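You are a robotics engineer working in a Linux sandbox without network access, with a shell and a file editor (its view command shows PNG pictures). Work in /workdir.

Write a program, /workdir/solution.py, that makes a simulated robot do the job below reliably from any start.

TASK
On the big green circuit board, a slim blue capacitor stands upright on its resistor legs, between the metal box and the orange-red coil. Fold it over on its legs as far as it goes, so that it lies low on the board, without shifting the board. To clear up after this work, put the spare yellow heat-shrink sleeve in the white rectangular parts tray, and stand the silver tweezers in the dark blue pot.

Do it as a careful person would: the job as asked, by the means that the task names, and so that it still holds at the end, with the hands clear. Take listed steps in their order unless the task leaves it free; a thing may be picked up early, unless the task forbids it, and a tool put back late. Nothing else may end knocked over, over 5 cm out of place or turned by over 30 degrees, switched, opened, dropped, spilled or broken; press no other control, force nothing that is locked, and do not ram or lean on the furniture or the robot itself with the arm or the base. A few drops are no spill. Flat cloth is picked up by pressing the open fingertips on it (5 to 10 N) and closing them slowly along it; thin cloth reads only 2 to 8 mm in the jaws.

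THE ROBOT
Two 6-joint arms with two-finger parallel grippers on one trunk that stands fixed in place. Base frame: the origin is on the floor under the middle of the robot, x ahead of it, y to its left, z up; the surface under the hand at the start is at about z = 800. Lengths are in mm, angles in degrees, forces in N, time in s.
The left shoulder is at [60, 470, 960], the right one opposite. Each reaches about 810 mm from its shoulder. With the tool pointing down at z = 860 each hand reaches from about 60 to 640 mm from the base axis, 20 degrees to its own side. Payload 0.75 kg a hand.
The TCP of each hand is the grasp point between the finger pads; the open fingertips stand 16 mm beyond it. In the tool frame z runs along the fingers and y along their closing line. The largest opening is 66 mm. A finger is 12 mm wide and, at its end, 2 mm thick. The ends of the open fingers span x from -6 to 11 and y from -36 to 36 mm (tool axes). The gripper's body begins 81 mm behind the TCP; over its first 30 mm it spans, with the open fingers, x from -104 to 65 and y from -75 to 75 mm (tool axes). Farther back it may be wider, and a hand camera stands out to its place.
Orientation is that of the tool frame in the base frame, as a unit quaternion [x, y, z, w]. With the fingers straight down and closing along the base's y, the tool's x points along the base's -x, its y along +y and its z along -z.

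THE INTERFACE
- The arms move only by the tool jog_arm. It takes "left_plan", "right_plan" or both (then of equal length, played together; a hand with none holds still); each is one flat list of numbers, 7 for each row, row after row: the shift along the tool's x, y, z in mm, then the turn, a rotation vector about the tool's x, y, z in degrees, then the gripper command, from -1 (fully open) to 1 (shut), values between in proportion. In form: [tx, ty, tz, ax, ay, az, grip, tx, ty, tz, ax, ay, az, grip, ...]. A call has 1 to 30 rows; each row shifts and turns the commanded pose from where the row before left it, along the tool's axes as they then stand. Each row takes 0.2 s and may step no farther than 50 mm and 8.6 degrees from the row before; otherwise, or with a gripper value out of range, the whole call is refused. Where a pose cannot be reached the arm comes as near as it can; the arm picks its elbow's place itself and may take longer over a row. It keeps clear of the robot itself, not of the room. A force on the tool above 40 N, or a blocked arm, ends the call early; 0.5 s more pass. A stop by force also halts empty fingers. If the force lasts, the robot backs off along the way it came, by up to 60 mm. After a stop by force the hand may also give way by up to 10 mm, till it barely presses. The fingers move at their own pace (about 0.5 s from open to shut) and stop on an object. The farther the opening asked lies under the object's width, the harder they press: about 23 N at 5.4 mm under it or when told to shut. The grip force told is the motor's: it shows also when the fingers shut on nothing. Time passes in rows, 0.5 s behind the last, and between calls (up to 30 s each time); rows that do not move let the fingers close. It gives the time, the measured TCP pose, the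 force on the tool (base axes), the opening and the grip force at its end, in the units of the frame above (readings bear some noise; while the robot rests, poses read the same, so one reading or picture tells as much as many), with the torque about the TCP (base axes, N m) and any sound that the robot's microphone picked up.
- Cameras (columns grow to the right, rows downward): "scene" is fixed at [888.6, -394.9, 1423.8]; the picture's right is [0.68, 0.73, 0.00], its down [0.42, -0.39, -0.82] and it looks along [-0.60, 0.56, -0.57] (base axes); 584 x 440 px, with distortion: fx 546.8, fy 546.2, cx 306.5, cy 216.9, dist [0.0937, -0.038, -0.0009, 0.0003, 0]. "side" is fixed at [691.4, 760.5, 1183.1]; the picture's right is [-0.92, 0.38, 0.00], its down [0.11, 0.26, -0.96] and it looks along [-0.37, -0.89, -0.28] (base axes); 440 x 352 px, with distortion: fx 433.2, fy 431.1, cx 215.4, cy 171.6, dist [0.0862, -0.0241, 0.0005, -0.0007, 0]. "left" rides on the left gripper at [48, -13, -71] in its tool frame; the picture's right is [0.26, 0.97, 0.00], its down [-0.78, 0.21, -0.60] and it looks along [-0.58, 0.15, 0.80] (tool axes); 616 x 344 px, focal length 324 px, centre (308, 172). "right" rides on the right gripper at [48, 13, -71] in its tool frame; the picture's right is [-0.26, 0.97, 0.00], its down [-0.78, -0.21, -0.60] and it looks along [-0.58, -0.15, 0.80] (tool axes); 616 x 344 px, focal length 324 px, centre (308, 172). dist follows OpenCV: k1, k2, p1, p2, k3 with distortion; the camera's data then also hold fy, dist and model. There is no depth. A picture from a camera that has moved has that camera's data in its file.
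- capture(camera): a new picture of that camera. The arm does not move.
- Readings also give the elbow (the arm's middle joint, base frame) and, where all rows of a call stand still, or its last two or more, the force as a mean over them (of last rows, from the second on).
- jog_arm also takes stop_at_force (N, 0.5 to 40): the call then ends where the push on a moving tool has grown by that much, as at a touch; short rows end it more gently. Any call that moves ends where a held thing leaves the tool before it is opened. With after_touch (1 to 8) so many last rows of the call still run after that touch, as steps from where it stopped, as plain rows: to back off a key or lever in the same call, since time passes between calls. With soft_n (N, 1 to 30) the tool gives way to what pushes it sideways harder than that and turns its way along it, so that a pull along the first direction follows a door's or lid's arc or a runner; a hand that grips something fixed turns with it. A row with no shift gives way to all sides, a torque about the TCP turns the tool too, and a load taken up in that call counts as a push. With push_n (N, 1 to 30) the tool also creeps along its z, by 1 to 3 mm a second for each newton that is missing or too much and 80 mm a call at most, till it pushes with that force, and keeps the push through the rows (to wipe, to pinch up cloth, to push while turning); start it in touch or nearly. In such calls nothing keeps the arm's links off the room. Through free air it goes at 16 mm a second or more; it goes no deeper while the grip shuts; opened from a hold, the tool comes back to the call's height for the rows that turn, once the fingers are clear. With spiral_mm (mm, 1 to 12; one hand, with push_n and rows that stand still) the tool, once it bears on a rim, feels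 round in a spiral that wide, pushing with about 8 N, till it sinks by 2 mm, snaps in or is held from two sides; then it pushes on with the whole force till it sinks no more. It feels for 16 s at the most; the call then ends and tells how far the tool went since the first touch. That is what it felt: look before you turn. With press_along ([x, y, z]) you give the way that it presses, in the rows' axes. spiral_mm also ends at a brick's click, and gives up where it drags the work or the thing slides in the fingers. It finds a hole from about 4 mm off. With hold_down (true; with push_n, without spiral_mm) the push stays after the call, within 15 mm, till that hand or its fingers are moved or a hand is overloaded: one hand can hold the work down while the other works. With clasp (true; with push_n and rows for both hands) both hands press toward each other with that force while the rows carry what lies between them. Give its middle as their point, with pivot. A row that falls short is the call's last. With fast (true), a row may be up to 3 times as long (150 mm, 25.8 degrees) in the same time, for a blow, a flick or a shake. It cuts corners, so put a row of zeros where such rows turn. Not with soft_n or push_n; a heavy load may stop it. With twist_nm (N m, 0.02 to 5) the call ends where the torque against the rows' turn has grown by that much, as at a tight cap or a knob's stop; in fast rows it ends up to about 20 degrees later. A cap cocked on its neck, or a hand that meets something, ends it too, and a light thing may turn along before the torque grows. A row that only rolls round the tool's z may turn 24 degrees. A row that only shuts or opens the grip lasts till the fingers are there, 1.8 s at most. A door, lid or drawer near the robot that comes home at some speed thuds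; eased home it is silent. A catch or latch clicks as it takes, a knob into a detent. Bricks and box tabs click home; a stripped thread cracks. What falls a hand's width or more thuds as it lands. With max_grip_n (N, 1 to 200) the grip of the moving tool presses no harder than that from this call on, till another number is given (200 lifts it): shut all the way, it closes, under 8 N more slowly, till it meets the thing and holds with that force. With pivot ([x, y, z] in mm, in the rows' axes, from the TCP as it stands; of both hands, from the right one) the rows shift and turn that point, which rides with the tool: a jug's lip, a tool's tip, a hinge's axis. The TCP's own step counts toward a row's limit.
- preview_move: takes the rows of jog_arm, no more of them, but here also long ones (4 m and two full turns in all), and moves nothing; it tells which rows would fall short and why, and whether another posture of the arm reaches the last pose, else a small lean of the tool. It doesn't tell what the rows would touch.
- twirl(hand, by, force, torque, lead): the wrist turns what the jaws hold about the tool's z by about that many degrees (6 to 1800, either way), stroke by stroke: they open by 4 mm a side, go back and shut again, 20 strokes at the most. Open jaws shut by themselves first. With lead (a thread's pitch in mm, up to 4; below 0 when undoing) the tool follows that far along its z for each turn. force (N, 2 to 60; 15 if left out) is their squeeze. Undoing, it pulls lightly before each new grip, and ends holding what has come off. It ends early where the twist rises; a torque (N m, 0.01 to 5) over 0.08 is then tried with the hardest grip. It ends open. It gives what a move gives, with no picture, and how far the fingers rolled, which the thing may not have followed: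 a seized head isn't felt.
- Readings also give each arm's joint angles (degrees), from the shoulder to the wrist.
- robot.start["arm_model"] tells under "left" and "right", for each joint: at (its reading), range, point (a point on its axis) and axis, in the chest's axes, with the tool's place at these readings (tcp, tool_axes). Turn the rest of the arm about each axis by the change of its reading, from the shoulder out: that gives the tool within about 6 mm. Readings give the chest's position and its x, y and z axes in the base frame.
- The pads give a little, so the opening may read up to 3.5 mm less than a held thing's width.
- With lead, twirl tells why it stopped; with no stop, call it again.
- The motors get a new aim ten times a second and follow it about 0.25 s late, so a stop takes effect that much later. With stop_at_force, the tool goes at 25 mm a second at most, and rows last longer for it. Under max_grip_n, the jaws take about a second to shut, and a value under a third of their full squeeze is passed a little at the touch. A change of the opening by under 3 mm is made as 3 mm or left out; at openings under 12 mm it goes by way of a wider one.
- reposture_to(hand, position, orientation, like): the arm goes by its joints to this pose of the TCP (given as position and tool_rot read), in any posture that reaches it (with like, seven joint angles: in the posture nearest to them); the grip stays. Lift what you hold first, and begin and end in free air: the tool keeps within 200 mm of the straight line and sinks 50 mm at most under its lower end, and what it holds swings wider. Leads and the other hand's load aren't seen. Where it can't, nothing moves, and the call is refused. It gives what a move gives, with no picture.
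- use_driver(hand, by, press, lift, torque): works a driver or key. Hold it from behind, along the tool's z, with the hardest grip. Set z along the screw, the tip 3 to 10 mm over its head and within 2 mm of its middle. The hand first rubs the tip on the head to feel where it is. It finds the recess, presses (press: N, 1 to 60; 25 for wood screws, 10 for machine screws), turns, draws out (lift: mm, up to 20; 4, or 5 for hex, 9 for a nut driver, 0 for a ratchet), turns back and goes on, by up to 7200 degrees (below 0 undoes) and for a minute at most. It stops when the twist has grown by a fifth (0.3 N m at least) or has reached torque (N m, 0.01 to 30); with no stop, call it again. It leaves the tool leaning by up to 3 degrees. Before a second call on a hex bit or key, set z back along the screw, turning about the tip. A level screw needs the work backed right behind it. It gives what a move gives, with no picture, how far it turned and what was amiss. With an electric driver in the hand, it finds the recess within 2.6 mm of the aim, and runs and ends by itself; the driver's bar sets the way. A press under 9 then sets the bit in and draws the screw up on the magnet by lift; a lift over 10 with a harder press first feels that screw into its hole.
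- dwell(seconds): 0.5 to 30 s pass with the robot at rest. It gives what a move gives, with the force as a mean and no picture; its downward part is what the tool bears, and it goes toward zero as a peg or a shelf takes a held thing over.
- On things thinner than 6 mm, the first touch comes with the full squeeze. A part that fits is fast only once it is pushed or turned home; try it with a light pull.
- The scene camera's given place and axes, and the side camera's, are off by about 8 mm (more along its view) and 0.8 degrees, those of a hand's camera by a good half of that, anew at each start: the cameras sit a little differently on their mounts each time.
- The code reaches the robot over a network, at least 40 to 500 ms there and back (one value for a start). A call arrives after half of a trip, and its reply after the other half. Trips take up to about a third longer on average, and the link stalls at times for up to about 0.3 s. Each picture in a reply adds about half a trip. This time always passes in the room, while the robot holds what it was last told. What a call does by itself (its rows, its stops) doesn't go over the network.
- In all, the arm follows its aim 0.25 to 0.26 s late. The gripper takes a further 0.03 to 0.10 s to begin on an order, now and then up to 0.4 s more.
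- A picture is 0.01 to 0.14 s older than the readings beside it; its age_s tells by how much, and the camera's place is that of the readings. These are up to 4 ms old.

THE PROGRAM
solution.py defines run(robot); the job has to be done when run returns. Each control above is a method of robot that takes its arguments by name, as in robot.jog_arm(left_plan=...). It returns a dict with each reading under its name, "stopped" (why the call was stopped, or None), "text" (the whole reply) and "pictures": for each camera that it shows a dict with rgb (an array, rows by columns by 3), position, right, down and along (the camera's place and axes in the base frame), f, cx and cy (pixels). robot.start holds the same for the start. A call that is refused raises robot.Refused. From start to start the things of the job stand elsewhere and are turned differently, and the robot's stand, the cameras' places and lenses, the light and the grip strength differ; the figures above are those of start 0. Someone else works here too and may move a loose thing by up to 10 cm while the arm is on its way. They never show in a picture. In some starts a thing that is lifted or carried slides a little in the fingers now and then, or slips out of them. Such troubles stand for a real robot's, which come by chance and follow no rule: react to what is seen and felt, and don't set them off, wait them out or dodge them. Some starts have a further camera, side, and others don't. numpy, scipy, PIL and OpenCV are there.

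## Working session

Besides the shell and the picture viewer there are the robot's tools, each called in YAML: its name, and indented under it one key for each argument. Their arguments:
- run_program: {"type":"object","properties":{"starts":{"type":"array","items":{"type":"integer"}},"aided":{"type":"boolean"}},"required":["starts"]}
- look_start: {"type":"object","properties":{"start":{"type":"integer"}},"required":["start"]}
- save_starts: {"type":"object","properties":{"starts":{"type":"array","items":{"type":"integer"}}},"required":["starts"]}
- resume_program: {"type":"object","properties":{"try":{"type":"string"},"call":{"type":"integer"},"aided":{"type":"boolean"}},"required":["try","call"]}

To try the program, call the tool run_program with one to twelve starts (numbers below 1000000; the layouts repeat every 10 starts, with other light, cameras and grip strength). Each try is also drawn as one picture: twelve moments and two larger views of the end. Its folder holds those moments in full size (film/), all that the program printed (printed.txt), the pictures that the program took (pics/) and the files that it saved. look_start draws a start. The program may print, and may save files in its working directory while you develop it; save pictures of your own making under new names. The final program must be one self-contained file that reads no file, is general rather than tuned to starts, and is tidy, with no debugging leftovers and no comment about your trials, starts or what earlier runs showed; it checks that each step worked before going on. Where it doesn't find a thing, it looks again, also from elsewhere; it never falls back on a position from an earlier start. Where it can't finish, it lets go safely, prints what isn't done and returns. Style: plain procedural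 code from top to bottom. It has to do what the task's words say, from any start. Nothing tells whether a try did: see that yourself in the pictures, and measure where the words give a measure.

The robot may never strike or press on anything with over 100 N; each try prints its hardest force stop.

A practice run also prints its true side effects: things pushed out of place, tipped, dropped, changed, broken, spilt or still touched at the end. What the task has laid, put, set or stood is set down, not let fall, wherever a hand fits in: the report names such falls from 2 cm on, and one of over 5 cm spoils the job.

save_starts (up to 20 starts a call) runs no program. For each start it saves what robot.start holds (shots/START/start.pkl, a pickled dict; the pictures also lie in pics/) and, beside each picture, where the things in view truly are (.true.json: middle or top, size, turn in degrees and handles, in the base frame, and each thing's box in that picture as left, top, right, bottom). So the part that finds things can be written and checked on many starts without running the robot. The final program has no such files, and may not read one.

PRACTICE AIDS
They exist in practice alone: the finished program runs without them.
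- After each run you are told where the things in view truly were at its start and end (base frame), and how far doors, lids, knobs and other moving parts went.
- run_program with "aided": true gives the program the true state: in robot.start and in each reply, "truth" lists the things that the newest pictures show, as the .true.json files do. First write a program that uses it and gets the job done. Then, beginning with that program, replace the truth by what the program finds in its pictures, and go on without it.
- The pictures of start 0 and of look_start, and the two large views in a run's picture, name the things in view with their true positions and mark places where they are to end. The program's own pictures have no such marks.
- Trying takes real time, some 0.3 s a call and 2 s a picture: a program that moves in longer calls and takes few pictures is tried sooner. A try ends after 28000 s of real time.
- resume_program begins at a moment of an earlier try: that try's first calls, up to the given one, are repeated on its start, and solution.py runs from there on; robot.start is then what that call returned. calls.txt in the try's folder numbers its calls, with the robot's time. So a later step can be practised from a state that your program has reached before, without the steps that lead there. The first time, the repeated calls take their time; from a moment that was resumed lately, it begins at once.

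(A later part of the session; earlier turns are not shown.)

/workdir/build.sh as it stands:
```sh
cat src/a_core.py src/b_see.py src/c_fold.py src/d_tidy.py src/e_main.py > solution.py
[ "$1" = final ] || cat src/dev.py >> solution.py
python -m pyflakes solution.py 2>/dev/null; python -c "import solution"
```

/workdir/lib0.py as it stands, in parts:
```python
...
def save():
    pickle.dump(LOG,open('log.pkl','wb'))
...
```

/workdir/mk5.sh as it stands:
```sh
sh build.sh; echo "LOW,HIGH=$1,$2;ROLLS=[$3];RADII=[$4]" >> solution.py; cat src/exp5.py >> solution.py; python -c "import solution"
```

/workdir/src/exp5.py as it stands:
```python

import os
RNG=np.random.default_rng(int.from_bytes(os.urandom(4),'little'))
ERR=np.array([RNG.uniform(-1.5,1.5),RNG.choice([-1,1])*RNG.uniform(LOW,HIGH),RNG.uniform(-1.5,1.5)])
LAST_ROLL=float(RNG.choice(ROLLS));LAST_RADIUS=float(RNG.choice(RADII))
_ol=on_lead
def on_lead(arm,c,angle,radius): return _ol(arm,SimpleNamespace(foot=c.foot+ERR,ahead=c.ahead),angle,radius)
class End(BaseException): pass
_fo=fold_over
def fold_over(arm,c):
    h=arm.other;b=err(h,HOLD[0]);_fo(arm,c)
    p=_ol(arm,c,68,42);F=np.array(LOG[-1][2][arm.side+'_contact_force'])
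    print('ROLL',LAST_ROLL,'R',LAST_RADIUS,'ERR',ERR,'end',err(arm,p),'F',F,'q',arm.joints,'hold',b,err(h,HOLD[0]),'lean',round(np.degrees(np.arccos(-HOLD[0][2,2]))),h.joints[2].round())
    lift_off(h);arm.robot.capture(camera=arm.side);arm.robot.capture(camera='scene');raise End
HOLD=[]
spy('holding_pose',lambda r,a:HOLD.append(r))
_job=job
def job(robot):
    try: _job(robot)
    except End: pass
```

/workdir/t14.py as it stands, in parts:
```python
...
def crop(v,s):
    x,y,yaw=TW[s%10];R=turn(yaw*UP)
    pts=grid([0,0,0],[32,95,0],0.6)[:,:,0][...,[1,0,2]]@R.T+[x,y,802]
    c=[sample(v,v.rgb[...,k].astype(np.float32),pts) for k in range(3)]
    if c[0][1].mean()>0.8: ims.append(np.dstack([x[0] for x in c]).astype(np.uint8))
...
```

run_program:
  starts: [522,527,537,542,547,552]

```text
start 522: the program ran to its end; ended at 120 s after 54 calls; force stops 0; side effects: main board is still touched; audio stack is still touched; picture: runs/076_start522/film.png
truly, at the start (base frame, mm): upright blue capacitor middle [663.0, 111.0, 824.0], turned to -0.0 degrees (shut 0.0, open 68.0); wide heat-shrink sleeve middle [410.0, 220.0, 803.0], turned -90.0 degrees; white parts tray top [380.0, 100.0, 803.0], turned -90.0 degrees; curved tweezers middle [403.0, -45.0, 801.0], turned 18.0 degrees; tool pot middle [406.0, -245.0, 840.0], turned -177.0 degrees; tweezers leaf middle [404.0, -45.0, 805.0], turned to 5.0 degrees (shut 5.0, open 0.0); cement resistor middle [362.0, 100.0, 806.0], turned -96.0 degrees; cement resistor middle [386.0, 100.0, 806.0], turned -82.0 degrees; white parts tray middle [380.0, 100.0, 807.0], turned -90.0 degrees; two-amp ceramic fuse middle [410.0, 86.0, 806.0], turned -70.0 degrees; wide heat-shrink sleeve middle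 [534.0, -122.0, 805.0], turned -80.0 degrees; one-amp ceramic fuse middle [416.0, 116.0, 806.0], turned -90.0 degrees; thin heat-shrink sleeve middle [538.0, -52.0, 803.0], turned -70.0 degrees; solid-core audio wire middle [580.0, -172.0, 803.0], turned -90.0 degrees; processor chip middle [599.0, -42.0, 811.0], turned -90.0 degrees; test cartridge middle [546.0, -290.0, 809.0], turned -90.0 degrees
truly, at the end (base frame, mm): upright blue capacitor middle [680.0, 111.0, 813.0], turned to 68.0 degrees (shut 0.0, open 68.0); wide heat-shrink sleeve middle [410.0, 220.0, 803.0], turned -90.0 degrees; white parts tray top [380.0, 100.0, 803.0], turned -90.0 degrees; curved tweezers middle [403.0, -45.0, 801.0], turned 18.0 degrees; tool pot middle [406.0, -245.0, 840.0], turned -177.0 degrees; hue trimmer wheel middle [658.0, 49.0, 810.0], turned to -0.0 degrees (shut -130.0, open 130.0); console circuit board middle [643.0, 29.0, 819.0], turned -90.0 degrees; video chip middle [609.0, 122.0, 811.0], turned -90.0 degrees; phase trimmer wheel middle [636.0, 49.0, 810.0], turned to -0.0 degrees (shut -130.0, open 130.0); processor chip middle [599.0, -42.0, 811.0], turned -90.0 degrees; board power switch middle [612.0, -94.0, 816.0], slid to 0.2 (shut 0.0, open 6.0); ram one memory chip middle [669.0, 14.0, 811.0], turned -90.0 degrees; ram two memory chip middle [649.0, 15.0, 811.0], turned -90.0 degrees; bus buffer chip middle [629.0, 19.0, 811.0], turned -90.0 degrees; reset button middle [649.0, -94.0, 814.0], slid to -0.0 (shut 0.0, open 2.0); wide heat-shrink sleeve middle [534.0, -122.0, 805.0], turned -80.0 degrees
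truly, parts that move: upright blue capacitor turns from 0 (shut) to 68 (open) degrees: -0 at the start, -0 to 68 on the way, 68 at the end; tweezers leaf turns from 5 (shut) to 0 (open) degrees: 5 at the start, 5 to 5 on the way, 5 at the end; board power switch slides from 0 (shut) to 6 (open) mm: 0 at the start, 0 to 0.3 on the way, 0.2 at the end; vice screw knob turns from 0 (shut) to 2340 (open) degrees: 0 at the start, 0 to 0 on the way, 0 at the end; phase trimmer wheel turns from -130 (shut) to 130 (open) degrees: -0 at the start, -0 to -0 on the way, -0 at the end; hue trimmer wheel turns from -130 (shut) to 130 (open) degrees: -0 at the start, -0 to -0 on the way, -0 at the end; channel switch slides from 0 (shut) to 5 (open) mm: 0 at the start, 0 to 0 on the way, 0 at the end; reset button slides from 0 (shut) to 2 (open) mm: -0 at the start, -0 to -0 on the way, -0 at the end
ROLL 15.0 R 53.0 ERR [-1.   0.  -0.9] end [ 2.5 -2.   1.3] F [-13.9   9.7  15.3] q [ 33.   65.2  35.9 -22.3  36.9 -33. ] hold [-0.8 -0.1  1.4] [-1.5 -0.6  1.1] lean 28 53.0

start 527: the program ran to its end; ended at 132 s after 53 calls; force stops 0; side effects: main board is still touched; audio stack is still touched; picture: runs/076_start527/film.png
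truly, at the start (base frame, mm): upright blue capacitor middle [663.0, 111.0, 824.0], turned to -0.0 degrees (shut 0.0, open 68.0); wide heat-shrink sleeve middle [410.0, 220.0, 803.0], turned -90.0 degrees; white parts tray top [380.0, 100.0, 803.0], turned -90.0 degrees; curved tweezers middle [299.0, 35.0, 801.0], turned 91.0 degrees; tool pot middle [348.0, -247.0, 840.0], turned 53.0 degrees; tweezers leaf middle [299.0, 35.0, 805.0], turned to 5.0 degrees (shut 5.0, open 0.0); cement resistor middle [362.0, 100.0, 806.0], turned -96.0 degrees; cement resistor middle [386.0, 100.0, 806.0], turned -82.0 degrees; white parts tray middle [380.0, 100.0, 807.0], turned -90.0 degrees; two-amp ceramic fuse middle [410.0, 86.0, 806.0], turned -70.0 degrees; one-amp ceramic fuse middle [416.0, 116.0, 806.0], turned -90.0 degrees; thin heat-shrink sleeve middle [538.0, -52.0, 803.0], turned -70.0 degrees; wide heat-shrink sleeve middle [534.0, -122.0, 805.0], turned -80.0 degrees; processor chip middle [599.0, -42.0, 811.0], turned -90.0 degrees; solid-core audio wire middle [580.0, -172.0, 803.0], turned -90.0 degrees; board power switch middle [612.0, -94.0, 816.0], slid to 0.0 (shut 0.0, open 6.0)
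truly, at the end (base frame, mm): upright blue capacitor middle [680.0, 111.0, 813.0], turned to 68.0 degrees (shut 0.0, open 68.0); wide heat-shrink sleeve middle [410.0, 220.0, 803.0], turned -90.0 degrees; white parts tray top [380.0, 100.0, 803.0], turned -90.0 degrees; curved tweezers middle [299.0, 35.0, 801.0], turned 91.0 degrees; tool pot middle [348.0, -247.0, 840.0], turned 53.0 degrees; channel switch middle [726.0, 109.0, 810.0], slid to 0.0 (shut 0.0, open 5.0); hue trimmer wheel middle [658.0, 49.0, 810.0], turned to -0.0 degrees (shut -130.0, open 130.0); console circuit board middle [642.0, 28.0, 819.0], turned -90.0 degrees; video chip middle [609.0, 122.0, 811.0], turned -90.0 degrees; phase trimmer wheel middle [636.0, 49.0, 810.0], turned to -0.0 degrees (shut -130.0, open 130.0); processor chip middle [599.0, -42.0, 811.0], turned -90.0 degrees; board power switch middle [611.0, -95.0, 816.0], slid to 0.0 (shut 0.0, open 6.0); ram one memory chip middle [668.0, 14.0, 811.0], turned -90.0 degrees; ram two memory chip middle [649.0, 15.0, 811.0], turned -90.0 degrees; reset button middle [648.0, -95.0, 814.0], slid to -0.0 (shut 0.0, open 2.0); bus buffer chip middle [629.0, 19.0, 811.0], turned -90.0 degrees
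truly, parts that move: upright blue capacitor turns from 0 (shut) to 68 (open) degrees: -0 at the start, -0 to 68 on the way, 68 at the end; tweezers leaf turns from 5 (shut) to 0 (open) degrees: 5 at the start, 5 to 5 on the way, 5 at the end; board power switch slides from 0 (shut) to 6 (open) mm: 0 at the start, 0 to 0 on the way, 0 at the end; phase trimmer wheel turns from -130 (shut) to 130 (open) degrees: -0 at the start, -0 to -0 on the way, -0 at the end; hue trimmer wheel turns from -130 (shut) to 130 (open) degrees: -0 at the start, -0 to -0 on the way, -0 at the end; channel switch slides from 0 (shut) to 5 (open) mm: 0 at the start, 0 to 0 on the way, 0 at the end; reset button slides from 0 (shut) to 2 (open) mm: -0 at the start, -0 to -0 on the way, -0 at the end
ROLL 15.0 R 49.0 ERR [0.9 0.  0.5] end [ 0.9 -1.4 -1.5] F [ 6.3 -4.6 13.7] q [ 34.4  64.9  36.9 -24.9  36.4 -32.3] hold [-0.7  0.   3. ] [-1.1 -0.5  2.8] lean 30 53.0

start 537: the program ran to its end; ended at 119 s after 53 calls; force stops 0; side effects: main board is still touched; audio stack is still touched; picture: runs/076_start537/film.png
truly, at the start (base frame, mm): upright blue capacitor middle [663.0, 111.0, 824.0], turned to -0.0 degrees (shut 0.0, open 68.0); wide heat-shrink sleeve middle [410.0, 220.0, 803.0], turned -90.0 degrees; white parts tray top [380.0, 100.0, 803.0], turned -90.0 degrees; curved tweezers middle [299.0, 35.0, 801.0], turned 91.0 degrees; tool pot middle [348.0, -247.0, 840.0], turned 53.0 degrees; cement resistor middle [362.0, 100.0, 806.0], turned -96.0 degrees; cement resistor middle [386.0, 100.0, 806.0], turned -82.0 degrees; white parts tray middle [380.0, 100.0, 807.0], turned -90.0 degrees; one-amp ceramic fuse middle [416.0, 116.0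, 806.0], turned -90.0 degrees; two-amp ceramic fuse middle [410.0, 86.0, 806.0], turned -70.0 degrees; tweezers leaf middle [299.0, 35.0, 805.0], turned to 5.0 degrees (shut 5.0, open 0.0); wide heat-shrink sleeve middle [534.0, -122.0, 805.0], turned -80.0 degrees; thin heat-shrink sleeve middle [538.0, -52.0, 803.0], turned -70.0 degrees; video chip middle [609.0, 122.0, 811.0], turned -90.0 degrees; flux brush middle [559.0, 345.0, 807.0], turned -28.0 degrees; solid-core audio wire middle [580.0, -172.0, 803.0], turned -90.0 degrees
truly, at the end (base frame, mm): upright blue capacitor middle [681.0, 111.0, 813.0], turned to 68.0 degrees (shut 0.0, open 68.0); wide heat-shrink sleeve middle [410.0, 220.0, 803.0], turned -90.0 degrees; white parts tray top [380.0, 100.0, 803.0], turned -90.0 degrees; curved tweezers middle [299.0, 35.0, 801.0], turned 91.0 degrees; tool pot middle [348.0, -247.0, 840.0], turned 53.0 degrees; channel switch middle [727.0, 110.0, 810.0], slid to 0.1 (shut 0.0, open 5.0); hue trimmer wheel middle [658.0, 49.0, 810.0], turned to -0.0 degrees (shut -130.0, open 130.0); console circuit board middle [643.0, 29.0, 819.0], turned -90.0 degrees; video chip middle [609.0, 122.0, 811.0], turned -90.0 degrees; phase trimmer wheel middle [636.0, 49.0, 810.0], turned to -0.0 degrees (shut -130.0, open 130.0); processor chip middle [599.0, -42.0, 811.0], turned -90.0 degrees; thin heat-shrink sleeve middle [538.0, -52.0, 803.0], turned -70.0 degrees; board power switch middle [612.0, -94.0, 816.0], slid to 0.1 (shut 0.0, open 6.0); ram one memory chip middle [669.0, 15.0, 811.0], turned -90.0 degrees; ram two memory chip middle [649.0, 15.0, 811.0], turned -90.0 degrees; bus buffer chip middle [629.0, 19.0, 811.0], turned -90.0 degrees
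truly, parts that move: upright blue capacitor turns from 0 (shut) to 68 (open) degrees: -0 at the start, -0 to 68 on the way, 68 at the end; tweezers leaf turns from 5 (shut) to 0 (open) degrees: 5 at the start, 5 to 5 on the way, 5 at the end; phase trimmer wheel turns from -130 (shut) to 130 (open) degrees: -0 at the start, -0 to -0 on the way, -0 at the end; hue trimmer wheel turns from -130 (shut) to 130 (open) degrees: -0 at the start, -0 to -0 on the way, -0 at the end; channel switch slides from 0 (shut) to 5 (open) mm: 0 at the start, 0 to 0.1 on the way, 0.1 at the end; board power switch slides from 0 (shut) to 6 (open) mm: 0 at the start, 0 to 0.1 on the way, 0.1 at the end; reset button slides from 0 (shut) to 2 (open) mm: -0 at the start, -0 to -0 on the way, -0 at the end
ROLL 15.0 R 53.0 ERR [-0.5 -0.   0.2] end [ 4.  -2.4 -2.2] F [ 7.6 -5.6 14.4] q [ 34.6  65.4  36.1 -27.2  36.7 -27.9] hold [-3.5 -0.3  2. ] [-3.8 -0.5  1.8] lean 30 50.0

start 542: the program ran to its end; ended at 117 s after 53 calls; force stops 0; side effects: main board is still touched; audio stack is still touched; picture: runs/076_start542/film.png
truly, at the start (base frame, mm): upright blue capacitor middle [663.0, 111.0, 824.0], turned to -0.0 degrees (shut 0.0, open 68.0); wide heat-shrink sleeve middle [410.0, 220.0, 803.0], turned -90.0 degrees; white parts tray top [380.0, 100.0, 803.0], turned -90.0 degrees; curved tweezers middle [403.0, -45.0, 801.0], turned 18.0 degrees; tool pot middle [406.0, -245.0, 840.0], turned -177.0 degrees; tweezers leaf middle [404.0, -45.0, 805.0], turned to 5.0 degrees (shut 5.0, open 0.0); cement resistor middle [362.0, 100.0, 806.0], turned -96.0 degrees; cement resistor middle [386.0, 100.0, 806.0], turned -82.0 degrees; white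 parts tray middle [380.0, 100.0, 807.0], turned -90.0 degrees; one-amp ceramic fuse middle [416.0, 116.0, 806.0], turned -90.0 degrees; two-amp ceramic fuse middle [410.0, 86.0, 806.0], turned -70.0 degrees; wide heat-shrink sleeve middle [534.0, -122.0, 805.0], turned -80.0 degrees; thin heat-shrink sleeve middle [538.0, -52.0, 803.0], turned -70.0 degrees; solid-core audio wire middle [580.0, -172.0, 803.0], turned -90.0 degrees; processor chip middle [599.0, -42.0, 811.0], turned -90.0 degrees; board power switch middle [612.0, -94.0, 816.0], slid to 0.0 (shut 0.0, open 6.0)
truly, at the end (base frame, mm): upright blue capacitor middle [681.0, 110.0, 813.0], turned to 68.0 degrees (shut 0.0, open 68.0); wide heat-shrink sleeve middle [410.0, 220.0, 803.0], turned -90.0 degrees; white parts tray top [380.0, 100.0, 803.0], turned -90.0 degrees; curved tweezers middle [403.0, -45.0, 801.0], turned 18.0 degrees; tool pot middle [406.0, -245.0, 840.0], turned -177.0 degrees; hue trimmer wheel middle [658.0, 48.0, 810.0], turned to -0.0 degrees (shut -130.0, open 130.0); console circuit board middle [643.0, 28.0, 819.0], turned -90.0 degrees; video chip middle [610.0, 122.0, 811.0], turned -90.0 degrees; phase trimmer wheel middle [636.0, 49.0, 810.0], turned to -0.0 degrees (shut -130.0, open 130.0); processor chip middle [599.0, -43.0, 811.0], turned -90.0 degrees; board power switch middle [612.0, -95.0, 816.0], slid to 0.1 (shut 0.0, open 6.0); ram one memory chip middle [669.0, 14.0, 811.0], turned -90.0 degrees; ram two memory chip middle [649.0, 15.0, 811.0], turned -90.0 degrees; bus buffer chip middle [629.0, 19.0, 811.0], turned -90.0 degrees; reset button middle [648.0, -95.0, 814.0], slid to -0.0 (shut 0.0, open 2.0); wide heat-shrink sleeve middle [534.0,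 -122.0, 805.0], turned -80.0 degrees
truly, parts that move: upright blue capacitor turns from 0 (shut) to 68 (open) degrees: -0 at the start, -0 to 68 on the way, 68 at the end; tweezers leaf turns from 5 (shut) to 0 (open) degrees: 5 at the start, 5 to 5 on the way, 5 at the end; board power switch slides from 0 (shut) to 6 (open) mm: 0 at the start, 0 to 0.1 on the way, 0.1 at the end; phase trimmer wheel turns from -130 (shut) to 130 (open) degrees: -0 at the start, -0 to -0 on the way, -0 at the end; hue trimmer wheel turns from -130 (shut) to 130 (open) degrees: -0 at the start, -0 to -0 on the way, -0 at the end; channel switch slides from 0 (shut) to 5 (open) mm: 0 at the start, 0 to 0 on the way, 0 at the end; reset button slides from 0 (shut) to 2 (open) mm: -0 at the start, -0 to -0 on the way, -0 at the end
ROLL 15.0 R 53.0 ERR [-0.5  0.  -0.7] end [ 3.8 -1.6  0.2] F [-7.4  4.6 17.6] q [ 33.   65.4  35.8 -22.5  36.5 -32.9] hold [-3.  -1.2  0. ] [-3.6 -2.   0.3] lean 26 50.0

start 547: the program ran to its end; ended at 121 s after 53 calls; force stops 0; side effects: main board is still touched; audio stack is still touched; picture: runs/076_start547/film.png
truly, at the start (base frame, mm): upright blue capacitor middle [663.0, 111.0, 824.0], turned to -0.0 degrees (shut 0.0, open 68.0); wide heat-shrink sleeve middle [410.0, 220.0, 803.0], turned -90.0 degrees; white parts tray top [380.0, 100.0, 803.0], turned -90.0 degrees; curved tweezers middle [299.0, 35.0, 801.0], turned 91.0 degrees; tool pot middle [348.0, -247.0, 840.0], turned 53.0 degrees; tweezers leaf middle [299.0, 35.0, 805.0], turned to 5.0 degrees (shut 5.0, open 0.0); cement resistor middle [362.0, 100.0, 806.0], turned -96.0 degrees; cement resistor middle [386.0, 100.0, 806.0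], turned -82.0 degrees; white parts tray middle [380.0, 100.0, 807.0], turned -90.0 degrees; one-amp ceramic fuse middle [416.0, 116.0, 806.0], turned -90.0 degrees; two-amp ceramic fuse middle [410.0, 86.0, 806.0], turned -70.0 degrees; wide heat-shrink sleeve middle [534.0, -122.0, 805.0], turned -80.0 degrees; thin heat-shrink sleeve middle [538.0, -52.0, 803.0], turned -70.0 degrees; solid-core audio wire middle [580.0, -172.0, 803.0], turned -90.0 degrees; processor chip middle [599.0, -42.0, 811.0], turned -90.0 degrees; board power switch middle [612.0, -94.0, 816.0], slid to 0.0 (shut 0.0, open 6.0)
truly, at the end (base frame, mm): upright blue capacitor middle [680.0, 111.0, 813.0], turned to 68.0 degrees (shut 0.0, open 68.0); wide heat-shrink sleeve middle [410.0, 220.0, 803.0], turned -90.0 degrees; white parts tray top [380.0, 100.0, 803.0], turned -90.0 degrees; curved tweezers middle [299.0, 35.0, 801.0], turned 91.0 degrees; tool pot middle [348.0, -247.0, 840.0], turned 53.0 degrees; hue trimmer wheel middle [658.0, 49.0, 810.0], turned to -0.0 degrees (shut -130.0, open 130.0); console circuit board middle [642.0, 28.0, 819.0], turned -90.0 degrees; processor chip middle [599.0, -42.0, 811.0], turned -90.0 degrees; video chip middle [609.0, 122.0, 811.0], turned -90.0 degrees; phase trimmer wheel middle [636.0, 49.0, 810.0], turned to -0.0 degrees (shut -130.0, open 130.0); board power switch middle [611.0, -95.0, 816.0], slid to 0.0 (shut 0.0, open 6.0); thin heat-shrink sleeve middle [538.0, -52.0, 803.0], turned -70.0 degrees; ram one memory chip middle [668.0, 14.0, 811.0], turned -90.0 degrees; ram two memory chip middle [649.0, 15.0, 811.0], turned -90.0 degrees; reset button middle [648.0, -95.0, 814.0], slid to -0.0 (shut 0.0, open 2.0); bus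 buffer chip middle [629.0, 19.0, 811.0], turned -90.0 degrees
truly, parts that move: upright blue capacitor turns from 0 (shut) to 68 (open) degrees: -0 at the start, -0 to 68 on the way, 68 at the end; tweezers leaf turns from 5 (shut) to 0 (open) degrees: 5 at the start, 5 to 5 on the way, 5 at the end; board power switch slides from 0 (shut) to 6 (open) mm: 0 at the start, 0 to 0 on the way, 0 at the end; phase trimmer wheel turns from -130 (shut) to 130 (open) degrees: -0 at the start, -0 to -0 on the way, -0 at the end; hue trimmer wheel turns from -130 (shut) to 130 (open) degrees: -0 at the start, -0 to -0 on the way, -0 at the end; channel switch slides from 0 (shut) to 5 (open) mm: 0 at the start, 0 to 0 on the way, 0 at the end; reset button slides from 0 (shut) to 2 (open) mm: -0 at the start, -0 to -0 on the way, -0 at the end
ROLL 15.0 R 53.0 ERR [-0.5 -0.  -1.1] end [ 3.3 -3.   0.2] F [ 21.  -14.3  14.4] q [ 34.4  65.4  36.  -25.5  36.1 -31.8] hold [-2.7 -1.   3.8] [-3.3 -1.7  3.7] lean 30 53.0

start 552: the program ran to its end; ended at 122 s after 55 calls; force stops 0; side effects: main board is still touched; audio stack is still touched; picture: runs/076_start552/film.png
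truly, at the start (base frame, mm): upright blue capacitor middle [663.0, 111.0, 824.0], turned to -0.0 degrees (shut 0.0, open 68.0); wide heat-shrink sleeve middle [410.0, 220.0, 803.0], turned -90.0 degrees; white parts tray top [380.0, 100.0, 803.0], turned -90.0 degrees; curved tweezers middle [403.0, -45.0, 801.0], turned 18.0 degrees; tool pot middle [406.0, -245.0, 840.0], turned -177.0 degrees; cement resistor middle [362.0, 100.0, 806.0], turned -96.0 degrees; cement resistor middle [386.0, 100.0, 806.0], turned -82.0 degrees; white parts tray middle [380.0, 100.0, 807.0], turned -90.0 degrees; one-amp ceramic fuse middle [416.0, 116.0, 806.0], turned -90.0 degrees; two-amp ceramic fuse middle [410.0, 86.0, 806.0], turned -70.0 degrees; tweezers leaf middle [404.0, -45.0, 805.0], turned to 5.0 degrees (shut 5.0, open 0.0); wide heat-shrink sleeve middle [534.0, -122.0, 805.0], turned -80.0 degrees; thin heat-shrink sleeve middle [538.0, -52.0, 803.0], turned -70.0 degrees; video chip middle [609.0, 122.0, 811.0], turned -90.0 degrees; solid-core audio wire middle [580.0, -172.0, 803.0], turned -90.0 degrees; flux brush middle [559.0, 345.0, 807.0], turned -28.0 degrees
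truly, at the end (base frame, mm): upright blue capacitor middle [680.0, 111.0, 813.0], turned to 68.0 degrees (shut 0.0, open 68.0); wide heat-shrink sleeve middle [410.0, 220.0, 803.0], turned -90.0 degrees; white parts tray top [380.0, 100.0, 803.0], turned -90.0 degrees; curved tweezers middle [403.0, -45.0, 801.0], turned 18.0 degrees; tool pot middle [406.0, -245.0, 840.0], turned -177.0 degrees; channel switch middle [726.0, 110.0, 810.0], slid to 0.1 (shut 0.0, open 5.0); hue trimmer wheel middle [658.0, 49.0, 810.0], turned to -0.0 degrees (shut -130.0, open 130.0); console circuit board middle [643.0, 28.0, 819.0], turned -90.0 degrees; video chip middle [609.0, 122.0, 811.0], turned -90.0 degrees; phase trimmer wheel middle [636.0, 49.0, 810.0], turned to -0.0 degrees (shut -130.0, open 130.0); processor chip middle [599.0, -42.0, 811.0], turned -90.0 degrees; board power switch middle [612.0, -94.0, 816.0], slid to 0.1 (shut 0.0, open 6.0); ram one memory chip middle [669.0, 14.0, 811.0], turned -90.0 degrees; ram two memory chip middle [649.0, 15.0, 811.0], turned -90.0 degrees; bus buffer chip middle [629.0, 19.0, 811.0], turned -90.0 degrees; wide heat-shrink sleeve middle [534.0, -122.0, 805.0], turned -80.0 degrees
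truly, parts that move: upright blue capacitor turns from 0 (shut) to 68 (open) degrees: -0 at the start, -0 to 68 on the way, 68 at the end; tweezers leaf turns from 5 (shut) to 0 (open) degrees: 5 at the start, 5 to 5 on the way, 5 at the end; phase trimmer wheel turns from -130 (shut) to 130 (open) degrees: -0 at the start, -0 to -0 on the way, -0 at the end; hue trimmer wheel turns from -130 (shut) to 130 (open) degrees: -0 at the start, -0 to -0 on the way, -0 at the end; channel switch slides from 0 (shut) to 5 (open) mm: 0 at the start, 0 to 0.1 on the way, 0.1 at the end; board power switch slides from 0 (shut) to 6 (open) mm: 0 at the start, 0 to 0.1 on the way, 0.1 at the end; reset button slides from 0 (shut) to 2 (open) mm: -0 at the start, -0 to -0 on the way, -0 at the end
ROLL 15.0 R 49.0 ERR [0.6 0.  0.6] end [-1.7 -3.4 -4.4] F [-18.4  12.4  16.1] q [ 33.1  64.6  36.8 -20.   37.9 -35.1] hold [-1.9 -1.   2. ] [-2.3 -1.7  1.8] lean 26 49.0
```

```bash
cd /workdir && cat > ends.py <<'E'
from PIL import Image
import glob,sys
D=sorted(glob.glob('runs/%s_*'%sys.argv[1]))
W=Image.new('RGB',(1500,375*((len(D)+2)//3)))
for i,d in enumerate(D):
    f=sorted(glob.glob(d+'/pics/*_left.png'))[-1]
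    W.paste(Image.open(f).convert('RGB').crop((200,40,400,190)).resize((500,375),Image.LANCZOS),((i%3)*500,(i//3)*375))
W.save('/tmp/v.png')
E
python ends.py 076; sh mk5.sh 2 3 15 51
```

```text
(no output)
```

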